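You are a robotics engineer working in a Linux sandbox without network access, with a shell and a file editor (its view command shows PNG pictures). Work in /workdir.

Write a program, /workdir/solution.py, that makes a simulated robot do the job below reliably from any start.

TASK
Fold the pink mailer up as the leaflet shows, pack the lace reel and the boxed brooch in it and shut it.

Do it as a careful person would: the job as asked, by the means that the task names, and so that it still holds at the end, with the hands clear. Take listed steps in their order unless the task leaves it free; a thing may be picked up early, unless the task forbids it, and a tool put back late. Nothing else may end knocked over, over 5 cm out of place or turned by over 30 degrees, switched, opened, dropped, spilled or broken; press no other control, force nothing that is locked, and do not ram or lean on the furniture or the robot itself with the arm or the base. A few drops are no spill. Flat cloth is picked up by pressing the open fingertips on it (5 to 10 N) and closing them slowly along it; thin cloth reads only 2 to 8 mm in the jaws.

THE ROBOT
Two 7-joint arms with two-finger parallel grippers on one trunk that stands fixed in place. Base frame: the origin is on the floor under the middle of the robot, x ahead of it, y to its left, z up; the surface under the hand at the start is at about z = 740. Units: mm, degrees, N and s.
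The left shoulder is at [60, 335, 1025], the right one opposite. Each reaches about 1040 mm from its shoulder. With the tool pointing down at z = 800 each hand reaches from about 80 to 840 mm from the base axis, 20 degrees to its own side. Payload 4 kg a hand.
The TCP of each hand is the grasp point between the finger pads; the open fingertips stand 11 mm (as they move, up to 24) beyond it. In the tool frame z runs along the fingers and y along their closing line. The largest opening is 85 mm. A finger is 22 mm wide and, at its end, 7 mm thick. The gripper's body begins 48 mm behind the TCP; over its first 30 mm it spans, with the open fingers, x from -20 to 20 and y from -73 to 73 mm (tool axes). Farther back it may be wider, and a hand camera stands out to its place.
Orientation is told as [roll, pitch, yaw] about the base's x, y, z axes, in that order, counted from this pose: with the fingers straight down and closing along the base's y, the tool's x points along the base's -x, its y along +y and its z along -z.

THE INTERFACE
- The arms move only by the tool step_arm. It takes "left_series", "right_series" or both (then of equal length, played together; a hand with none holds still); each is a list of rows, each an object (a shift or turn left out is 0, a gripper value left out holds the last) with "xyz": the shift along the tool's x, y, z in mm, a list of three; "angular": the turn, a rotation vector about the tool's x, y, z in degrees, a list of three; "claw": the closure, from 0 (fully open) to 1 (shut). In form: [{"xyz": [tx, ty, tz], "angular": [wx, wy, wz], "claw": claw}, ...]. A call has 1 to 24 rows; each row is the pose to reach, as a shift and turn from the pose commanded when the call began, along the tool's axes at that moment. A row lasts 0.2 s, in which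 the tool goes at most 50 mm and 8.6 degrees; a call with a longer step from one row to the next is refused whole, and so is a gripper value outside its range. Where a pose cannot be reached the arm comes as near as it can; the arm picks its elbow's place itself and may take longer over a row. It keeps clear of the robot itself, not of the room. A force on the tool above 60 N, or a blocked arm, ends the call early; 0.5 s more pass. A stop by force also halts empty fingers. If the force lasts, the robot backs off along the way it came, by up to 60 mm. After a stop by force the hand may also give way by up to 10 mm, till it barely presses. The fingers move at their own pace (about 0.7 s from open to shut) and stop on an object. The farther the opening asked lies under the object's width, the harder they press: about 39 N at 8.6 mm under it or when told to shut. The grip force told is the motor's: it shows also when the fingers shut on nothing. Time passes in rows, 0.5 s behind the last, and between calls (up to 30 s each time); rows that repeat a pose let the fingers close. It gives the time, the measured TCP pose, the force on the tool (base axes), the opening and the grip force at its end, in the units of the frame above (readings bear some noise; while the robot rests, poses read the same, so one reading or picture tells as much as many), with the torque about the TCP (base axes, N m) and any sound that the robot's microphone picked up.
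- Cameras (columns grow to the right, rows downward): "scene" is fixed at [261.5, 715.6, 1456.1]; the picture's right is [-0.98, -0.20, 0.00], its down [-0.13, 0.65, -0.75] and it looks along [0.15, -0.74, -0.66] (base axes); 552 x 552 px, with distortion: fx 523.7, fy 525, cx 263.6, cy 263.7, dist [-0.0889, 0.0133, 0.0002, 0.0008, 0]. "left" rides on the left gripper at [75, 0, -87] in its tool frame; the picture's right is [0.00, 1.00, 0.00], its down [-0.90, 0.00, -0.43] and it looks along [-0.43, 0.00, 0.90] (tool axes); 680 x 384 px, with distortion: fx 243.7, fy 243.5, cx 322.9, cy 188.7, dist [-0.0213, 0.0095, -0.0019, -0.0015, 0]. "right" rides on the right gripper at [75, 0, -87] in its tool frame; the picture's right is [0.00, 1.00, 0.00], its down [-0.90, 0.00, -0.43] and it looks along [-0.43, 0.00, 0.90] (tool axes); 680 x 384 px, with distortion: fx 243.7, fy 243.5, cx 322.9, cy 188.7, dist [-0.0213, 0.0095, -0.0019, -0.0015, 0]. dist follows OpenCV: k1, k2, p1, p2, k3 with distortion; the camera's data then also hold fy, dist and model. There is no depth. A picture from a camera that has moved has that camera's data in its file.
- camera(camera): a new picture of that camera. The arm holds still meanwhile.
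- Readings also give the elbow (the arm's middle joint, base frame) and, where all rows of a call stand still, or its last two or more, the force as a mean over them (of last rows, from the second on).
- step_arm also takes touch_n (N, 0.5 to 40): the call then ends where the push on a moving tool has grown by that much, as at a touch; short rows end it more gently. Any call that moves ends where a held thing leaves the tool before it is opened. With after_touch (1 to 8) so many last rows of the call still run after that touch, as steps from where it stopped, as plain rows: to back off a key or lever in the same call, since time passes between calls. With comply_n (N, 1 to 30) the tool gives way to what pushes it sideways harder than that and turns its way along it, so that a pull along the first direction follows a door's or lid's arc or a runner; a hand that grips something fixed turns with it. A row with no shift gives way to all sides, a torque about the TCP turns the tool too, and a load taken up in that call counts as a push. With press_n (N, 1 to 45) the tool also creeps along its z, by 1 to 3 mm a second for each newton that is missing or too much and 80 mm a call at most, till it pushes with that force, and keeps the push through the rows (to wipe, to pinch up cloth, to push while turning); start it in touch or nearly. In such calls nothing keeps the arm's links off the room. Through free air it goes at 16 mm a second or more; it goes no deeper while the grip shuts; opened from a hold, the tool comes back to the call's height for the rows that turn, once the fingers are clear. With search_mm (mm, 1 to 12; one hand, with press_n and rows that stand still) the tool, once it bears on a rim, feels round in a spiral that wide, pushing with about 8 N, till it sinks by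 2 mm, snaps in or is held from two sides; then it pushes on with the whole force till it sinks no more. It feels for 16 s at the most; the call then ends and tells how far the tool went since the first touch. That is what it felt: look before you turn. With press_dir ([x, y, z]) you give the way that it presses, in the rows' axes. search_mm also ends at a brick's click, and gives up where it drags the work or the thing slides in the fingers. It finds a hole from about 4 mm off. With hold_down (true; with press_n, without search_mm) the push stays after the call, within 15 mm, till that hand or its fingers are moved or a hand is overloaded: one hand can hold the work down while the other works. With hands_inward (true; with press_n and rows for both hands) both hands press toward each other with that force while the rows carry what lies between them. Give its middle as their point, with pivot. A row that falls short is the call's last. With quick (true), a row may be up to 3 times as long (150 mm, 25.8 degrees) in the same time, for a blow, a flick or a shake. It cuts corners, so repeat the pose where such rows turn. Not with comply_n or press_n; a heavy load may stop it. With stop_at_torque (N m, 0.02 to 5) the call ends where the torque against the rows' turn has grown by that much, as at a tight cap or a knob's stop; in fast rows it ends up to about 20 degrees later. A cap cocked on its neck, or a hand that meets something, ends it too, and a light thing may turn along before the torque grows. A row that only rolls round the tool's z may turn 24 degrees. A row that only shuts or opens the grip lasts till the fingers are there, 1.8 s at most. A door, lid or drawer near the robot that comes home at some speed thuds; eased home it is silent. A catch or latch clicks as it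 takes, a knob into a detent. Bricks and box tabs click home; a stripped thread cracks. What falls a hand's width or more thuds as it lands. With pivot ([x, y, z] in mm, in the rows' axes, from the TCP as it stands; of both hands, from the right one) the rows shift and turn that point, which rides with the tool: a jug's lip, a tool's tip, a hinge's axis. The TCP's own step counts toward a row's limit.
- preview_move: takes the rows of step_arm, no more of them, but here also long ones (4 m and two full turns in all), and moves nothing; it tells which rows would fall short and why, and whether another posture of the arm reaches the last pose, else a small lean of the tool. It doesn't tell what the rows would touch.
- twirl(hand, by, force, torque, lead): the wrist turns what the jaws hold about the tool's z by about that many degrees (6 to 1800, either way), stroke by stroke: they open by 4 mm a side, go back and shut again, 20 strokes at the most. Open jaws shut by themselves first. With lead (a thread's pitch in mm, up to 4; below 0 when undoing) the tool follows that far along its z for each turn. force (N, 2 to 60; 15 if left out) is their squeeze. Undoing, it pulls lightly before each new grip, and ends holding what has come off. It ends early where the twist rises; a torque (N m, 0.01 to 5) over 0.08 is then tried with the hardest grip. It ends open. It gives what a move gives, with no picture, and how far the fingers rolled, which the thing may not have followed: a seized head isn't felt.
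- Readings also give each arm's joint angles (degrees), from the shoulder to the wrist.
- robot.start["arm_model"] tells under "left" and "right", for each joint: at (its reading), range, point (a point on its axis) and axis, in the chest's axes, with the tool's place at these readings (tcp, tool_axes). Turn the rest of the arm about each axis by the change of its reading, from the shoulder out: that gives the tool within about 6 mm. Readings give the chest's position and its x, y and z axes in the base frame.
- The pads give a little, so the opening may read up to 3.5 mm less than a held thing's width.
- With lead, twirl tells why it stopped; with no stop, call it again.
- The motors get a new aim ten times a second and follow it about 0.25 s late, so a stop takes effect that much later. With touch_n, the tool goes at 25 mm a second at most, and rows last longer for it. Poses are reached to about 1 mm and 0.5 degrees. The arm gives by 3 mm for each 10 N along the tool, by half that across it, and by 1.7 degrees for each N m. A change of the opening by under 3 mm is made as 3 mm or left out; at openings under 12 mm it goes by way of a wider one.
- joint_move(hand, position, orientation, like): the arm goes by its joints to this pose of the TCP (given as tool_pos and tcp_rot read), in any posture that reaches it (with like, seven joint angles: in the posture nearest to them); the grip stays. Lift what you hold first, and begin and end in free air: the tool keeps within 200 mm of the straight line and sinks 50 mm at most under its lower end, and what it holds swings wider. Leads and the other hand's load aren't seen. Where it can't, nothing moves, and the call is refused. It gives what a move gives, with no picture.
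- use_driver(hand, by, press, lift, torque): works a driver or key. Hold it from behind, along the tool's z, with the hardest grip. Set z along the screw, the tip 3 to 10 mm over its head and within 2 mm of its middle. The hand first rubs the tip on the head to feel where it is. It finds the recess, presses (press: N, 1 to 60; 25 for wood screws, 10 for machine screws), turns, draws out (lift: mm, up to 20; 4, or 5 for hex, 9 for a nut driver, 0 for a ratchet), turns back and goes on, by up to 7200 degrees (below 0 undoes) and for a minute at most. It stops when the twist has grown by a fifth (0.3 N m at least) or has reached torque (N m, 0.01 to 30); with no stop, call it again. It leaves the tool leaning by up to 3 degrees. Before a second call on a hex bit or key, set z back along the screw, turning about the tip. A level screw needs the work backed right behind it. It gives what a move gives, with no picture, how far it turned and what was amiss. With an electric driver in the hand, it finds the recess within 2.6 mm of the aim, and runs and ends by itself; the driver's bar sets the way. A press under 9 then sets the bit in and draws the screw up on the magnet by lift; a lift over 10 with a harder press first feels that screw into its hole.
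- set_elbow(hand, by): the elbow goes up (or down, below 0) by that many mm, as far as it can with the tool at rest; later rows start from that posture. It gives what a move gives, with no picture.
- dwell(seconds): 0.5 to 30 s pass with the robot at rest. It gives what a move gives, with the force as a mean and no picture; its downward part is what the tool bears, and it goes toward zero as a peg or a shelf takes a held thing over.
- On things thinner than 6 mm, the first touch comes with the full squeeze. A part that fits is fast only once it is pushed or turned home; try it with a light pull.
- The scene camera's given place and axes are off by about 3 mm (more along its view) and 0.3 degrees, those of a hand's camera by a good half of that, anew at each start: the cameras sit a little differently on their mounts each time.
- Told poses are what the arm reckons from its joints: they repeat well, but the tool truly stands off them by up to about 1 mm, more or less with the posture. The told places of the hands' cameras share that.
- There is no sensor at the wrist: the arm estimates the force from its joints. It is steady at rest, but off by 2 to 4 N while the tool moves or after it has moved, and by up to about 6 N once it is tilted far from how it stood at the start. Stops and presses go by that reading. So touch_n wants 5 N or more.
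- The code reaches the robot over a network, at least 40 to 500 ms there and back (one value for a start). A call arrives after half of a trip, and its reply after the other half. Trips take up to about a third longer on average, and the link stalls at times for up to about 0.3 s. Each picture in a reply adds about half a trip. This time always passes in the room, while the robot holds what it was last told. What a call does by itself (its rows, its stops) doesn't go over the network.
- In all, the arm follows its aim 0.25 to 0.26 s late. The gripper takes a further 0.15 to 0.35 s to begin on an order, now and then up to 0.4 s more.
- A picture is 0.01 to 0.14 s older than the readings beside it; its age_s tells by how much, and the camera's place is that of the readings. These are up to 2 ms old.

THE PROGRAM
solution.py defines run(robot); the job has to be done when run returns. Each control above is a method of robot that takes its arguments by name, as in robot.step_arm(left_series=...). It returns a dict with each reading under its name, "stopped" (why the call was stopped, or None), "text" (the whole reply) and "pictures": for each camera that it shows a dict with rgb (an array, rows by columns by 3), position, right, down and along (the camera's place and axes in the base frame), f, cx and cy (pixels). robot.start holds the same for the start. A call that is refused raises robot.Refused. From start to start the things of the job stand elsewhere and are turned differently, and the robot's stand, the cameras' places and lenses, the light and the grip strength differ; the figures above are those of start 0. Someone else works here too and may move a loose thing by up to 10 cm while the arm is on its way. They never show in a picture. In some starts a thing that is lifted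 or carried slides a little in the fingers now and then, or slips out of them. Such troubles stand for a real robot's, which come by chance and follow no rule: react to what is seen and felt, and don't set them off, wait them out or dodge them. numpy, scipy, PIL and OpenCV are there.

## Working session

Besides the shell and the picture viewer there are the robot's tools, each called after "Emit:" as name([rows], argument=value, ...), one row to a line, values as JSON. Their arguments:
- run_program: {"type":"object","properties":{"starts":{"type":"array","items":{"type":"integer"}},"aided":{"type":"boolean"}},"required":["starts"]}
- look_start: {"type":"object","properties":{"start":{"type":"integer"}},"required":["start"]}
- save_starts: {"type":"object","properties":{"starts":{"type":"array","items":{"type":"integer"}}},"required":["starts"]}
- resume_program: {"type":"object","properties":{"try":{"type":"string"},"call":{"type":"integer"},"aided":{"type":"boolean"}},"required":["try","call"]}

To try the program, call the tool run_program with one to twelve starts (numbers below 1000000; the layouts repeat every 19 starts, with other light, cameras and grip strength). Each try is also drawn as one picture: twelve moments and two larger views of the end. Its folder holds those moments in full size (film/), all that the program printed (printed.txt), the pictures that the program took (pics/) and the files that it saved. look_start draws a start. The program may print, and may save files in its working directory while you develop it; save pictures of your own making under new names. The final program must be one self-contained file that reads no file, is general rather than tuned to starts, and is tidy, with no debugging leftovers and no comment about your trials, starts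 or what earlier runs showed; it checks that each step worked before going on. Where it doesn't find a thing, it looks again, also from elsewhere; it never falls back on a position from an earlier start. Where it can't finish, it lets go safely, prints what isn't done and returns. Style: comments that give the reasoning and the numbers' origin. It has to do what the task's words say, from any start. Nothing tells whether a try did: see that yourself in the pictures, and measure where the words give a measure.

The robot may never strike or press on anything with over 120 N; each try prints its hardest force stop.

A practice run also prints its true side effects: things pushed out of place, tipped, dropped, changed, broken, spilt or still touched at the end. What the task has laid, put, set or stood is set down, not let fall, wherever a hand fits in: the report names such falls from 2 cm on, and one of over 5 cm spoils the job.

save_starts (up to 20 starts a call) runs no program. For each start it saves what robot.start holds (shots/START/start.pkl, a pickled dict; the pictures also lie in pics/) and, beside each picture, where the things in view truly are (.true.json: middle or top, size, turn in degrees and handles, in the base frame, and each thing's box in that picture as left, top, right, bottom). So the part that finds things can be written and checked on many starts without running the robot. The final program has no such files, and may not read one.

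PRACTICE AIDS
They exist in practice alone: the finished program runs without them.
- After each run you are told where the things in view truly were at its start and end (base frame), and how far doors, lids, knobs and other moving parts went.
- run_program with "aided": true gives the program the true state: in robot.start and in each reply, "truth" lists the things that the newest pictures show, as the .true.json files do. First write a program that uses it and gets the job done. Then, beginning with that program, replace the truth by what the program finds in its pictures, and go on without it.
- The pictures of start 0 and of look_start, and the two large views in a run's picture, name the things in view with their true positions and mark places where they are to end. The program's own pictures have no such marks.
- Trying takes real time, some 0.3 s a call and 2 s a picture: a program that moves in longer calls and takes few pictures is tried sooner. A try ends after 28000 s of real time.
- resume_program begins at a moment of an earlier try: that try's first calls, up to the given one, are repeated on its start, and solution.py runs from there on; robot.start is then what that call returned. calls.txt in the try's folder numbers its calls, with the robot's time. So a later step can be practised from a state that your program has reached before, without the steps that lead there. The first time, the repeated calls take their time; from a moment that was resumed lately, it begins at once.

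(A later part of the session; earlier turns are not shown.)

View /workdir/runs/090_start97/film.png

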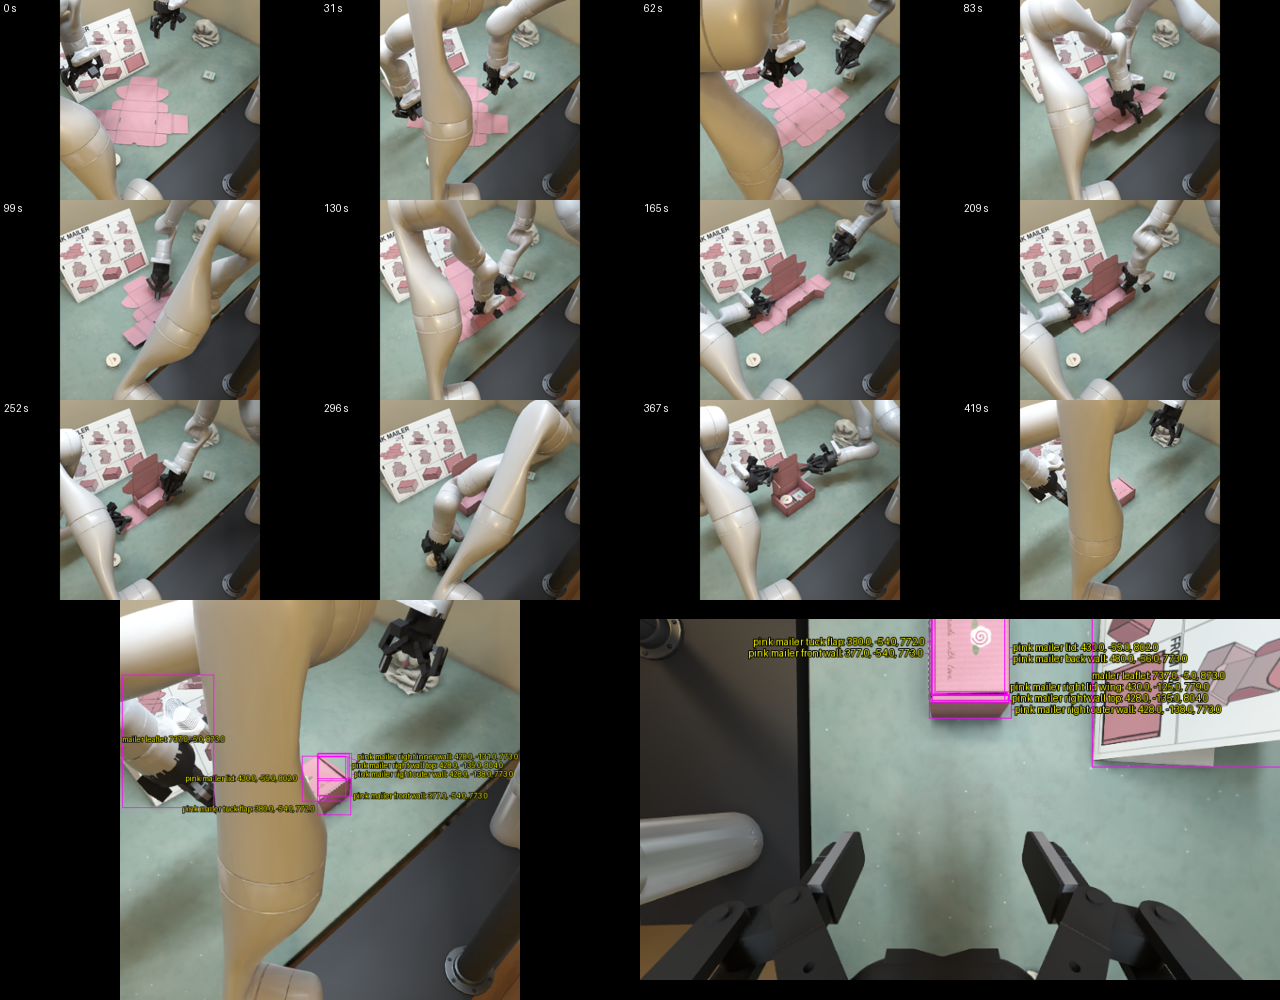

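View /workdir/v/inbox.png

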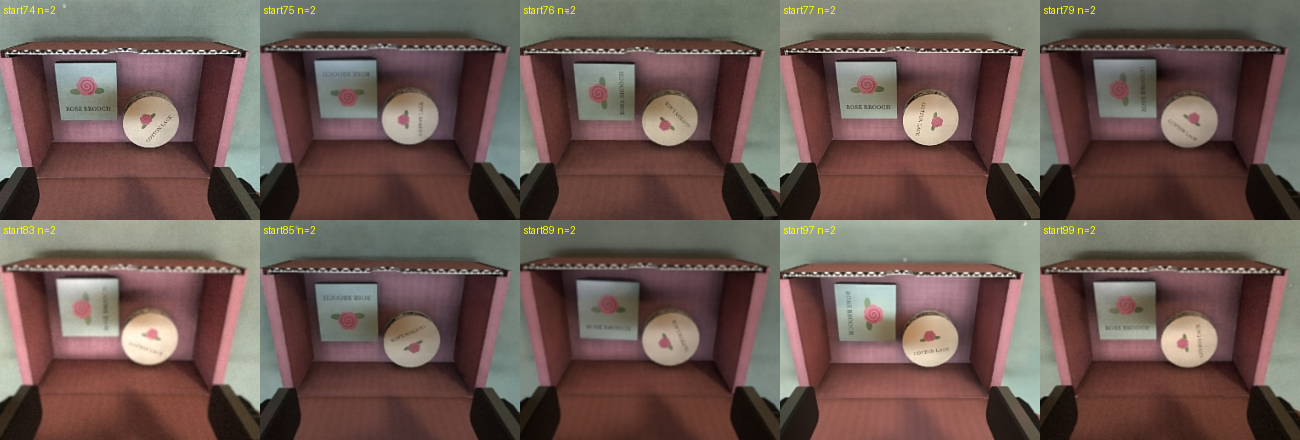

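```bash
cd /workdir && sed -n 1,520p solution.py
```

```text
"""Folds the pink mailer up, packs the lace reel and the boxed brooch in it and shuts it.

The order is the leaflet's: front and back wall up, ears in, side walls up and rolled over the ears,
wings and tuck flap bent, lid shut. A model of the mailer is fitted to the hand cameras' pictures
for its place and its creases' angles, and all moves are laid out in the mailer's own frame.
"""
import contextlib
import re

import cv2
import numpy as np
from scipy.spatial.transform import Rotation

# -------------------------------------------------------------------------------------------------
# Geometry. Units are mm, degrees, N and s. A side s is +1 for the left and -1 for the right.
# -------------------------------------------------------------------------------------------------

LEFT, RIGHT = 1, -1
HAND = {LEFT: 'left', RIGHT: 'right'}
TABLE_Z = 740.0
DOWN = np.diag([-1.0, 1.0, -1.0])  # the tool's axes with the fingers straight down
TIP = 24.0                         # the shut fingertips stand this far beyond the TCP
# Corners of the shut fingertips from their middle: 22 x 14 at the end, 22 x 26 from 6 mm back.
TIP_CORNERS = np.array([(i * 11, j * y, z) for i in (1, -1) for j in (1, -1)
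                        for y, z in ((7, 0), (13, -6))], float)


def vec(*a):
    return np.array(a, float)


def sin(a):
    return np.sin(np.radians(a))


def cos(a):
    return np.cos(np.radians(a))


def wrap(a, period=360.0):
    return (a + period / 2) % period - period / 2


def rx(a):
    return np.array([[1, 0, 0], [0, cos(a), -sin(a)], [0, sin(a), cos(a)]])


def ry(a):
    return np.array([[cos(a), 0, sin(a)], [0, 1, 0], [-sin(a), 0, cos(a)]])


def rz(a):
    return np.array([[cos(a), -sin(a), 0], [sin(a), cos(a), 0], [0, 0, 1]])


def leaning(a):
    """The way along a panel that leans this far from upright toward the robot."""
    return vec(-sin(a), 0, cos(a))


def from_side(s, rise, roll=0, swing=0):
    """Tool axes of a hand that comes from its own side and points `rise` below the level.

    With roll 0 the camera is on top and the jaws close along x; with roll 90 the camera is
    toward the robot. A swing above 0 turns the fingers toward the robot.
    """
    axes = rz(swing) @ rx(-rise) @ ry(-roll) @ np.array([[0, 1, 0], [0, 0, 1], [1, 0, 0.0]])
    mirror = np.diag([1.0, -1.0, 1.0])
    return axes if s == RIGHT else mirror @ axes @ mirror


def tip_reach(gap):
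    """How far the fingertips stand beyond the TCP: they swing on 57 mm links, from 24 mm when shut
    to 11 when open."""
    return TIP - 30.3 * (0.997 - np.sqrt(1 - ((gap / 2 + 4.5) / 57.15) ** 2))


def wrist_room(s, waypoint):
    """Distance of the wrist's centre (309.5 mm behind the TCP) from the shoulder. The elbow's
    range keeps it between 243 and 735 mm."""
    return np.linalg.norm(waypoint[0] - 309.5 * waypoint[1][:, 2] - vec(60, s * 335, 1025))


class Frame:
    """A place on the table with a heading. The mailer's has its origin under the middle of the
    base panel and its x toward the lid."""

    def __init__(self, x, y, yaw):
        self.x, self.y, self.yaw = float(x), float(y), float(yaw)
        self.origin, self.axes = vec(x, y, TABLE_Z), rz(yaw)

    def point(self, p):
        return self.origin + np.asarray(p, float) @ self.axes.T

    def local(self, p):
        return (np.asarray(p, float) - self.origin) @ self.axes

    def tip(self, p, axes, gap=0, at=(0, 0, TIP)):
        """Waypoint (TCP, tool axes, opening) that puts the tool's point `at` on this frame's p."""
        axes = self.axes @ axes
        return self.point(p) - axes @ vec(*at), axes, gap

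    def touch(self, p, normal, axes, off=0.0):
        """Waypoint with the shut fingertips' middle abreast of p, and their nearest corner `off`
        in front of the plane through p with this normal."""
        normal = vec(*normal)
        return self.tip(vec(*p) + normal * (off + np.max(-(TIP_CORNERS @ axes.T) @ normal)), axes)

    def shifted(self, x, y, yaw=0):
        return Frame(*self.point((x, y, 0))[:2], self.yaw + yaw)

    def offset(self, other):
        """Distance and difference of heading to another frame."""
        return np.hypot(self.x - other.x, self.y - other.y), abs(wrap(self.yaw - other.yaw))


# -------------------------------------------------------------------------------------------------
# The mailer's pattern, measured on rectified pictures of the flat blank.
# -------------------------------------------------------------------------------------------------

CARD = 2.8        # thickness; the creases lie at half of it
END_X = 51.6      # creases of the front and the back wall
SIDE_Y = 83.2     # creases of the side walls
EAR_Y = 79.8      # creases of the ears
WING_Y = 72.0     # creases of the lid's wings
LID = 99.4        # from the lid's crease to the tuck flap's
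HINGE = np.array([52.0, 0, 63.2])  # the lid's crease once the back wall stands


def make_pattern():
    """name -> (parent, point on the crease, crease axis, outline on the flat blank)."""
    def strip(x0, x1, y):
        return [(x0, -y), (x1, -y), (x1, y), (x0, y)]

    ear = [(54.5, EAR_Y), (112, EAR_Y), (111, 103.5), (96.5, 128), (58.5, 128), (54.5, 124)]
    wing = [(116.5, WING_Y), (121, 90), (131, 105), (143, 117), (157, 127), (187, 127), (206, WING_Y)]
    tuck = [(214.2, 69), (255, 69), (266, 64), (270.4, 53)]
    pattern = {
        'base': (None, None, None, strip(-END_X, END_X, SIDE_Y)),
        'front': ('base', (-END_X, 0), (0, 1), strip(-113.5, -END_X, EAR_Y)),
        'back': ('base', (END_X, 0), (0, -1), strip(END_X, 114.8, EAR_Y)),
        'lid': ('back', (114.8, 0), (0, -1), strip(114.8, 214.2, WING_Y)),
        'tuck': ('lid', (214.2, 0), (0, -1), tuck + [(x, -y) for x, y in tuck[::-1]]),
    }
    for s in HAND:
        for name, parent, crease, outline in (
                ('back ear', 'back', EAR_Y, ear),
                ('front ear', 'front', EAR_Y, [(-x, y) for x, y in ear]),
                ('wing', 'lid', WING_Y, wing),
                ('outer', 'base', SIDE_Y, [(-53, SIDE_Y), (53, SIDE_Y), (53, 146.3), (-53, 146.3)]),
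                ('top', ('outer', s), 146.3, [(-49, 146.3), (49, 146.3), (49, 153), (-49, 153)]),
                ('inner', ('top', s), 153, [(-48.5, 153), (48.5, 153), (46, 214.5), (-46, 214.5)])):
            pattern[name, s] = (parent, (0, s * crease), (s, 0), [(x, s * y) for x, y in outline])
    return pattern


PATTERN = make_pattern()


def fold(angles):
    """name -> (rotation, shift) from the flat blank to the mailer's frame at these crease angles."""
    placed = {'base': (np.eye(3), vec(0, 0, CARD / 2))}
    for name, (parent, point, axis, _) in PATTERN.items():
        if parent is not None:
            turn, shift = placed[parent]
            angle = angles.get(name, 0.0)
            bend, point = rx(axis[0] * angle) @ ry(axis[1] * angle), vec(*point, 0)
            placed[name] = (turn @ bend, shift + turn @ (point - bend @ point))
    return placed


def along_outline(outline, step):
    """Points round a polygon, about `step` apart, corners included."""
    corners = np.array(outline, float)
    return np.vstack([np.linspace(a, b, int(np.linalg.norm(b - a) / step) + 1, endpoint=False)
                      for a, b in zip(corners, np.roll(corners, -1, 0))])


# The rims of both faces of each panel, which is all that a silhouette can be made of.
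RIMS = [(name, np.c_[points, np.full(len(points), z)])
        for name, points in ((n, along_outline(p[3], 4.0)) for n, p in PATTERN.items())
        for z in (CARD / 2, -CARD / 2)]


def rim_points(frame, angles):
    """RIMS in the base frame, for a mailer at this place with these crease angles."""
    placed = fold(angles)
    return frame.point(np.vstack([p @ placed[n][0].T + placed[n][1] for n, p in RIMS]))


# -------------------------------------------------------------------------------------------------
# Vision
# -------------------------------------------------------------------------------------------------

class View:
    """A picture with its camera. Colours are judged against the green of the table top in the
    same picture, since exposure and colour cast differ between cameras."""

    def __init__(self, picture, mount=np.zeros(6)):
        self.told = (np.asarray(picture['position'], float),
                     np.array([picture[k] for k in ('right', 'down', 'along')], float))
        self.remount(mount)
        self.focal = vec(picture['f'], picture.get('fy', picture['f']))
        self.centre = vec(picture['cx'], picture['cy'])
        self.lens = picture.get('dist', np.zeros(5))
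        self.rgb = cv2.GaussianBlur(np.asarray(picture['rgb'], np.float32), (0, 0), 0.7)
        red, self.green, blue = np.moveaxis(self.rgb, -1, 0)
        # The table is the greenest large thing in any view; the grippers are darker than 45.
        lit = self.green > min(45, np.median(self.green))
        ratio = red / (self.green + 1)
        table = np.median(self.rgb[lit & (ratio <= np.percentile(ratio[lit], 5) + 0.08)], 0) + 1
        # Zero on the table in light or shade, and linear in the pixel, so blur doesn't shift edges.
        self.red = red - self.green * float(table[0] / table[1])
        self.redness = self.red / (self.green + 10)
        yellowness = (self.green * float(table[2] / table[1]) - blue) / (self.green + 10)
        # Redness is 0 +- 0.04 on the table, about 0.15 on white and 0.35 or more on the card (less
        # where red is overexposed). The wooden floor is as red as the card, but much yellower.
        self.table = (self.redness < 0.075) & (self.green > 0.33 * table[1])
        self.pink = ((self.redness > np.where(red > 240, 0.1, 0.22)) & (red > 0.4 * table[0])
                     & (yellowness < 0.1 * self.redness))

    def remount(self, mount):
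        """Correct the told place by a shift along and a turn about the camera's own axes."""
        self.position = self.told[0] + mount[:3] @ self.told[1]
        self.axes = rx(mount[3]) @ ry(mount[4]) @ rz(mount[5]) @ self.told[1]

    def project(self, points):
        """Pixels of base-frame points; those behind the camera land far outside the picture."""
        p = (np.asarray(points, float) - self.position) @ self.axes.T
        x, y = np.moveaxis(p[..., :2] / np.maximum(p[..., 2:], 5.0), -1, 0)
        k1, k2, p1, p2, k3 = self.lens
        r2 = x * x + y * y
        near = np.minimum(1.0, 3.0 / (r2 + 1e-9))  # the lens model ends at the picture's corners
        r2 = r2 * near
        radial = 1 + r2 * (k1 + r2 * (k2 + r2 * k3))
        u = x * radial + 2 * p1 * x * y * near + p2 * (r2 + 2 * x * x * near)
        v = y * radial + p1 * (r2 + 2 * y * y * near) + 2 * p2 * x * y * near
        return np.clip(np.stack([u, v], -1) * self.focal + self.centre, -8000, 8000)

    def sample(self, image, pixels):
        """The image at these pixels (a 2-d array of them); 0 outside the picture."""
        return cv2.remap(np.asarray(image, np.float32), pixels.astype(np.float32), None, cv2.INTER_LINEAR)

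    def plan(self, image, x, y, z):
        """The image as it lies on the level plane at height z, at these grids of x and y."""
        return self.sample(image, self.project(np.dstack([x, y, np.full(x.shape, z)])))


def rings_of(pixels):
    """The rim's pixels, split into one ring for each face of each panel."""
    return np.split(pixels, np.cumsum([len(p) for _, p in RIMS])[:-1])


def cover(view, pixels, scale):
    """Mask of what the mailer with these rim pixels covers, at this scale of the picture."""
    mask = np.zeros([int(scale * n) for n in view.green.shape], np.uint8)
    rings = rings_of(pixels)
    for upper, lower in zip(rings[::2], rings[1::2]):
        hull = cv2.convexHull(np.round(8 * scale * np.vstack([upper, lower])).astype(np.int32))
        cv2.fillConvexPoly(mask, hull, 1, shift=3)
    return mask


def silhouette(view, pixels):
    """Which of the rim's pixels lie on the mailer's silhouette, and their outward normals."""
    height, width = view.green.shape
    mask, rings = cover(view, pixels, 2), rings_of(pixels)  # twice as fine: an edge is 2 pixels wide
    tangent = np.vstack([np.roll(r, -1, 0) - np.roll(r, 1, 0) for r in rings])
    normal = tangent[:, ::-1] * (1, -1) / (np.linalg.norm(tangent, axis=1, keepdims=True) + 1e-9)
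    steps = vec(-4, -0.8, 0.8, 4)[:, None]
    covered = view.sample(mask, 2 * (pixels[:, None] + steps * normal[:, None])) > 0.5
    flip = ~covered[:, :2].any(1) & covered[:, 2]
    edge = flip | ~covered[:, 2:].any(1) & covered[:, 1]
    edge &= (pixels > 4).all(1) & (pixels < (width - 5, height - 5)).all(1)
    normal[flip] *= -1
    return np.flatnonzero(edge), normal[edge]


def card_edges(view, pixels, normals, reach):
    """For each pixel, how far along its normal the nearest step from card to table lies (else nan)."""
    steps = np.arange(-reach - 3, reach + 3.01, 0.5)
    line = pixels[:, None] + steps[:, None] * normals[:, None]
    red, pink, table = (view.sample(image, line) for image in (view.red, view.pink, view.table))
    # The step is where the profile crosses the mean of its values 2.5 pixels to either side.
    excess = red[:, 5:-5] - (red[:, :-10] + red[:, 10:]) / 2
    clean = (pink[:, :-10] > 0.5) & (table[:, 10:] > 0.5)
    crossing = clean[:, :-1] & (excess[:, :-1] >= 0) & (excess[:, 1:] < 0)
    where = steps[5:-6] + 0.5 * excess[:, :-1] / np.maximum(excess[:, :-1] - excess[:, 1:], 1e-6)
    where = np.where(crossing, where, np.inf)
    nearest = where[np.arange(len(where)), np.abs(where).argmin(1)]
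    return np.where(np.isfinite(nearest), nearest, np.nan)


def fit_outline(views, draw, guess, spread, reaches=(14, 10, 7, 4, 3, 2, 2)):
    """Fit parameters so that the mailer's silhouette lies on the edges between card and table.

    draw(parameters) gives the rim's pixels in each view; guess and spread are the prior; reaches
    are the search widths in pixels. Returns parameters, their spread and the number of points hit.
    """
    prior, p = np.diag(1 / np.square(spread)), guess.copy()
    for reach in reaches:
        moved = [draw(p + step) for step in 0.1 * np.eye(len(p))]
        slopes, misses = [np.zeros((0, len(p)))], [np.zeros(0)]
        for k, (view, pixels) in enumerate(zip(views, draw(p))):
            index, normals = silhouette(view, pixels)
            if len(index):
                misses.append(card_edges(view, pixels[index], normals, reach))
                slopes.append(np.stack([((m[k] - pixels)[index] * normals).sum(1) / 0.1 for m in moved], 1))
        slopes, misses = np.vstack(slopes), np.concatenate(misses)
        slopes, misses = slopes[~np.isnan(misses)], misses[~np.isnan(misses)]
        step = np.zeros(len(p))
        for _ in range(6):  # Cauchy weights; neighbours on an edge count as a quarter each
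            weight = 0.25 / (1 + ((misses - slopes @ step) / (0.3 * reach)) ** 2)
            information = slopes.T @ (weight[:, None] * slopes) + prior
            step = np.linalg.solve(information, slopes.T @ (weight * misses) + prior @ (guess - p))
        p += step
    return p, np.sqrt(np.diag(np.linalg.inv(information))), int((np.abs(misses - slopes @ step) < 1).sum())


def fit_area(views, draw, guess, spread):
    """Rough fit from far off: step each parameter while the mailer covers more card and less table."""
    evidence = [1.0 * view.pink - view.table for view in views]

    def score(p):  # a step of one spread has to win 30 pixels
        covered = sum(e[cover(view, pixels, 1) > 0].sum() for e, view, pixels in zip(evidence, views, draw(p)))
        return covered - 30 * np.abs((p - guess) / spread).sum()

    p, best = guess, score(guess)
    for size in (4, 2, 1, 0.5):
        before = -np.inf
        while best > before:
            before = best
            for step in size * np.diag(spread):
                best, p = max((best, p), *((score(q), q) for q in (p + step, p - step)), key=lambda c: c[0])
    return p


class Sighting:
    """The mailer's place, and the angles of the creases in `free` (name -> spread), from pictures.
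    `sway` is the spread of its place beforehand."""

    def __init__(self, views, frame, angles, free=None, sway=6):
        free = free or {}

        def draw(p):
            points = rim_points(Frame(*p[:3]), {**angles, **dict(zip(free, p[3:]))})
            return [view.project(points) for view in views]

        spread = vec(sway, sway, sway / 2, *free.values())
        rough = fit_area(views, draw, vec(frame.x, frame.y, frame.yaw, *(angles.get(n, 0) for n in free)), spread)
        p, spread, self.support = fit_outline(views, draw, rough, spread)
        self.frame = Frame(*p[:3])
        self.angles = {**angles, **dict(zip(free, p[3:]))}
        self.spread = dict(zip(['x', 'y', 'yaw', *free], spread))


def calibrate(views, frame):
    """The hand cameras' mounts and the flat blank's place, from views (side -> list) taken with
    different turns of the wrists: a mount's error turns with the wrist, and the blank stays."""
    def mounts(p):
        return {LEFT: p[3:9], RIGHT: p[9:15]}

    def draw(p):
        points = rim_points(Frame(*p[:3]), {})
        for s in HAND:
            for view in views[s]:
                view.remount(mounts(p)[s])
        return [view.project(points) for s in HAND for view in views[s]]

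    mount_spread = [2.0] * 3 + [0.2] * 3  # as the robot's description gives it
    p, _, support = fit_outline([view for s in HAND for view in views[s]], draw,
                                vec(frame.x, frame.y, frame.yaw, *[0] * 12), vec(10, 10, 5, *2 * mount_spread))
    return mounts(p), Frame(*p[:3]), support


def table_grid(step):
    """x and y of a grid over all of the table that the hands can reach."""
    return np.meshgrid(np.arange(100, 900, step), np.arange(-700, 700, step), indexing='ij')


def find_blank(views):
    """Rough place of the flat blank: its outline is matched with a plan of card against table."""
    step, half = 5.0, 62
    x, y = table_grid(step)
    plan = np.clip(sum(v.plan(1.0 * v.pink - v.table, x, y, TABLE_Z + CARD) for v in views), -1, 1)
    plan = np.pad(plan, half)
    best = (-np.inf, None)
    for yaw in range(0, 360, 4):
        shape = np.zeros((2 * half + 1, 2 * half + 1), np.float32)
        for _, _, _, outline in PATTERN.values():
            corners = np.array(outline, float) @ rz(yaw)[:2, :2].T / step + half
            cv2.fillConvexPoly(shape, np.round(8 * corners[:, ::-1]).astype(np.int32), 1, shift=3)
        shape = 2 * shape - cv2.dilate(shape, np.ones((11, 11)))  # card +1, a band round it -1
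        score = cv2.matchTemplate(plan, shape, cv2.TM_CCORR) / np.abs(shape).sum()
        cell = np.unravel_index(score.argmax(), score.shape)
        if score[cell] > best[0]:
            best = (score[cell], Frame(x[cell], y[cell], wrap(yaw)))
    return best[1] if best[0] > 0.5 else None


def find_table_edge(views):
    """x of the table's near edge as a line (slope, intercept) over y, from views straight above it."""
    x, y = table_grid(2.0)
    found = []
    for view in views:
        top = view.plan(view.table, x, y, TABLE_Z) > 0.5
        # Pieces of the table are large; stray greenish spots on the floor or the stand are not.
        _, labels, stats, _ = cv2.connectedComponentsWithStats(
            cv2.morphologyEx(top.astype(np.uint8), cv2.MORPH_OPEN, np.ones((7, 7))))
        top = (labels > 0) & (stats[labels, cv2.CC_STAT_AREA] > 6000)
        beyond = view.plan(~view.pink, x, y, TABLE_Z) > 0.5  # in view, and not the card's overhang
        found += [(y[i, j], x[i, j]) for j, i in enumerate(top.argmax(0))
                  if i >= 8 and beyond[i - 8:i - 2, j].all() and abs(y[i, j] - view.position[1]) < 350]
    if len(found) < 80:
        return None
    y, x = np.array(found).T
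    near = np.abs(x - np.percentile(x, 30)) < 20
    for width in (10, 5, 3):
        line = np.polyfit(y[near], x[near], 1)
        near = np.abs(np.polyval(line, y) - x) < width
        if near.sum() < 80:
            return None
    return line


ITEM_WIDTH, ITEM_HEIGHT = 54.0, 18.0  # both the reel and the brooch's box
ITEM_SCORE = 0.55                     # their outlines score 0.65 to 0.9, anything else under 0.45


def fit_item(view, x, y, z, shape, reach=14):
    """(score, Frame) of the 'round' or 'square' top at height z near x, y. Both tops are lighter
    than their sides, the table and the card; a score of 1 is a strong step all round."""
    margin = reach + 42
    gx, gy = np.meshgrid(x + np.arange(-margin, margin + 1), y + np.arange(-margin, margin + 1), indexing='ij')
    light = np.log(cv2.GaussianBlur(view.plan(view.green, gx, gy, z), (0, 0), 0.8) + 10)
    slope = np.stack(np.gradient(light))
    slope /= np.linalg.norm(slope, axis=0) + 0.02  # so that a shadow's edge can't outweigh the rest
    if shape == 'round':
        normals = np.c_[cos(np.arange(0, 360, 5)), sin(np.arange(0, 360, 5))]
        points, yaws = ITEM_WIDTH / 2 * normals, [0]
    else:
        normals = np.repeat([(1, 0), (0, 1), (-1, 0), (0, -1)], 18, 0)
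        points = ITEM_WIDTH / 2 * normals + np.tile(np.linspace(-24, 24, 18), 4)[:, None] * normals[:, ::-1]
        yaws = range(-45, 45, 2)
    best = (-1.0, None)
    for yaw in yaws:
        turn = rz(yaw)[:2, :2].T
        corners = np.round(points @ turn).astype(int) + 42
        score = sum(-np.tensordot(n, slope[:, i:i + 2 * reach + 1, j:j + 2 * reach + 1], 1)
                    for (i, j), n in zip(corners, normals @ turn)) / len(points)
        i, j = np.unravel_index(score.argmax(), score.shape)
        if score[i, j] > best[0]:
            best = (score[i, j], Frame(x + i - reach, y + j - reach, yaw))
    return best


def find_rose(view, item):
    """x and y of the rose on this thing's top; the origin if there is none. Unlike the outline, it
    shows in the hand's shade too. It covers 75 mm2 or more, with a redness of 0.5 or more."""
    x, y = np.meshgrid(item.x + np.arange(-22, 23), item.y + np.arange(-22, 23))
    red = view.plan(np.clip(view.redness, 0, 0.9) * (view.green > 15), x, y, TABLE_Z + ITEM_HEIGHT)
    rose = red > max(0.3, 0.7 * np.percentile(red, 99))
    return vec(x[rose].mean(), y[rose].mean()) if rose.sum() > 20 else vec(0, 0)


def find_items(views):
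    """shape -> Frame of the reel and the brooch's box where they lie on the table. Both bear a
    small rose, and unlike the leaflet's drawings they have bare table round them."""
    def ring(inner, outer):
        radius = np.hypot(*np.mgrid[-outer:outer + 1:2, -outer:outer + 1:2])
        inside = (radius >= inner) & (radius <= outer)
        return inside / inside.sum()

    x, y = table_grid(2.0)
    z = TABLE_Z + ITEM_HEIGHT
    best = {}
    for view in views:
        red = view.plan(np.clip(view.redness, 0, 0.8) * (view.green > 45), x, y, z)
        rose = cv2.filter2D(red, -1, ring(0, 4)) - cv2.filter2D(red, -1, ring(14, 18))
        bare = cv2.filter2D(view.plan(view.table, x, y, z), -1, ring(44, 60))
        card = cv2.filter2D(view.plan(view.pink, x, y, z), -1, ring(34, 40))
        peak = (rose > 0.1) & (rose == cv2.dilate(rose, np.ones((21, 21))))
        for i, j in np.argwhere(peak & (bare > 0.3) & (card < 0.3)):
            score, place, shape = max(((*fit_item(view, x[i, j], y[i, j], z, shape), shape)
                                       for shape in ('round', 'square')), key=lambda fit: fit[0])
            if score > best.get(shape, (ITEM_SCORE,))[0]:
                best[shape] = (score, place)
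    return {shape: place for shape, (_, place) in best.items()}


# -------------------------------------------------------------------------------------------------
# Arms
# -------------------------------------------------------------------------------------------------

class Failed(Exception):
    """A step didn't work and can't be put right."""


class Slipped(Exception):
    """The thing being carried has left the jaws."""


class Arms:
    """Moves by absolute waypoints (TCP, tool axes, opening); a None in one keeps the last value."""

    def __init__(self, robot):
        self.robot, self.now = robot, robot.start
        self.aim = {s: self.pose(s) for s in HAND}  # the commanded poses, which rows count from
        self.strained = set()  # hands whose commanded pose is only estimated, after a push
        self.mounts = {s: np.zeros(6) for s in HAND}
        self.clicks = 0

    def pose(self, s):
        turn = Rotation.from_euler('xyz', self.now[HAND[s] + '_tcp_rot'], degrees=True)
        return vec(*self.now[HAND[s] + '_tool_pos']), turn.as_matrix() @ DOWN

    def force(self, s):
        return vec(*self.now[HAND[s] + '_force'])

    def gap(self, s):
```

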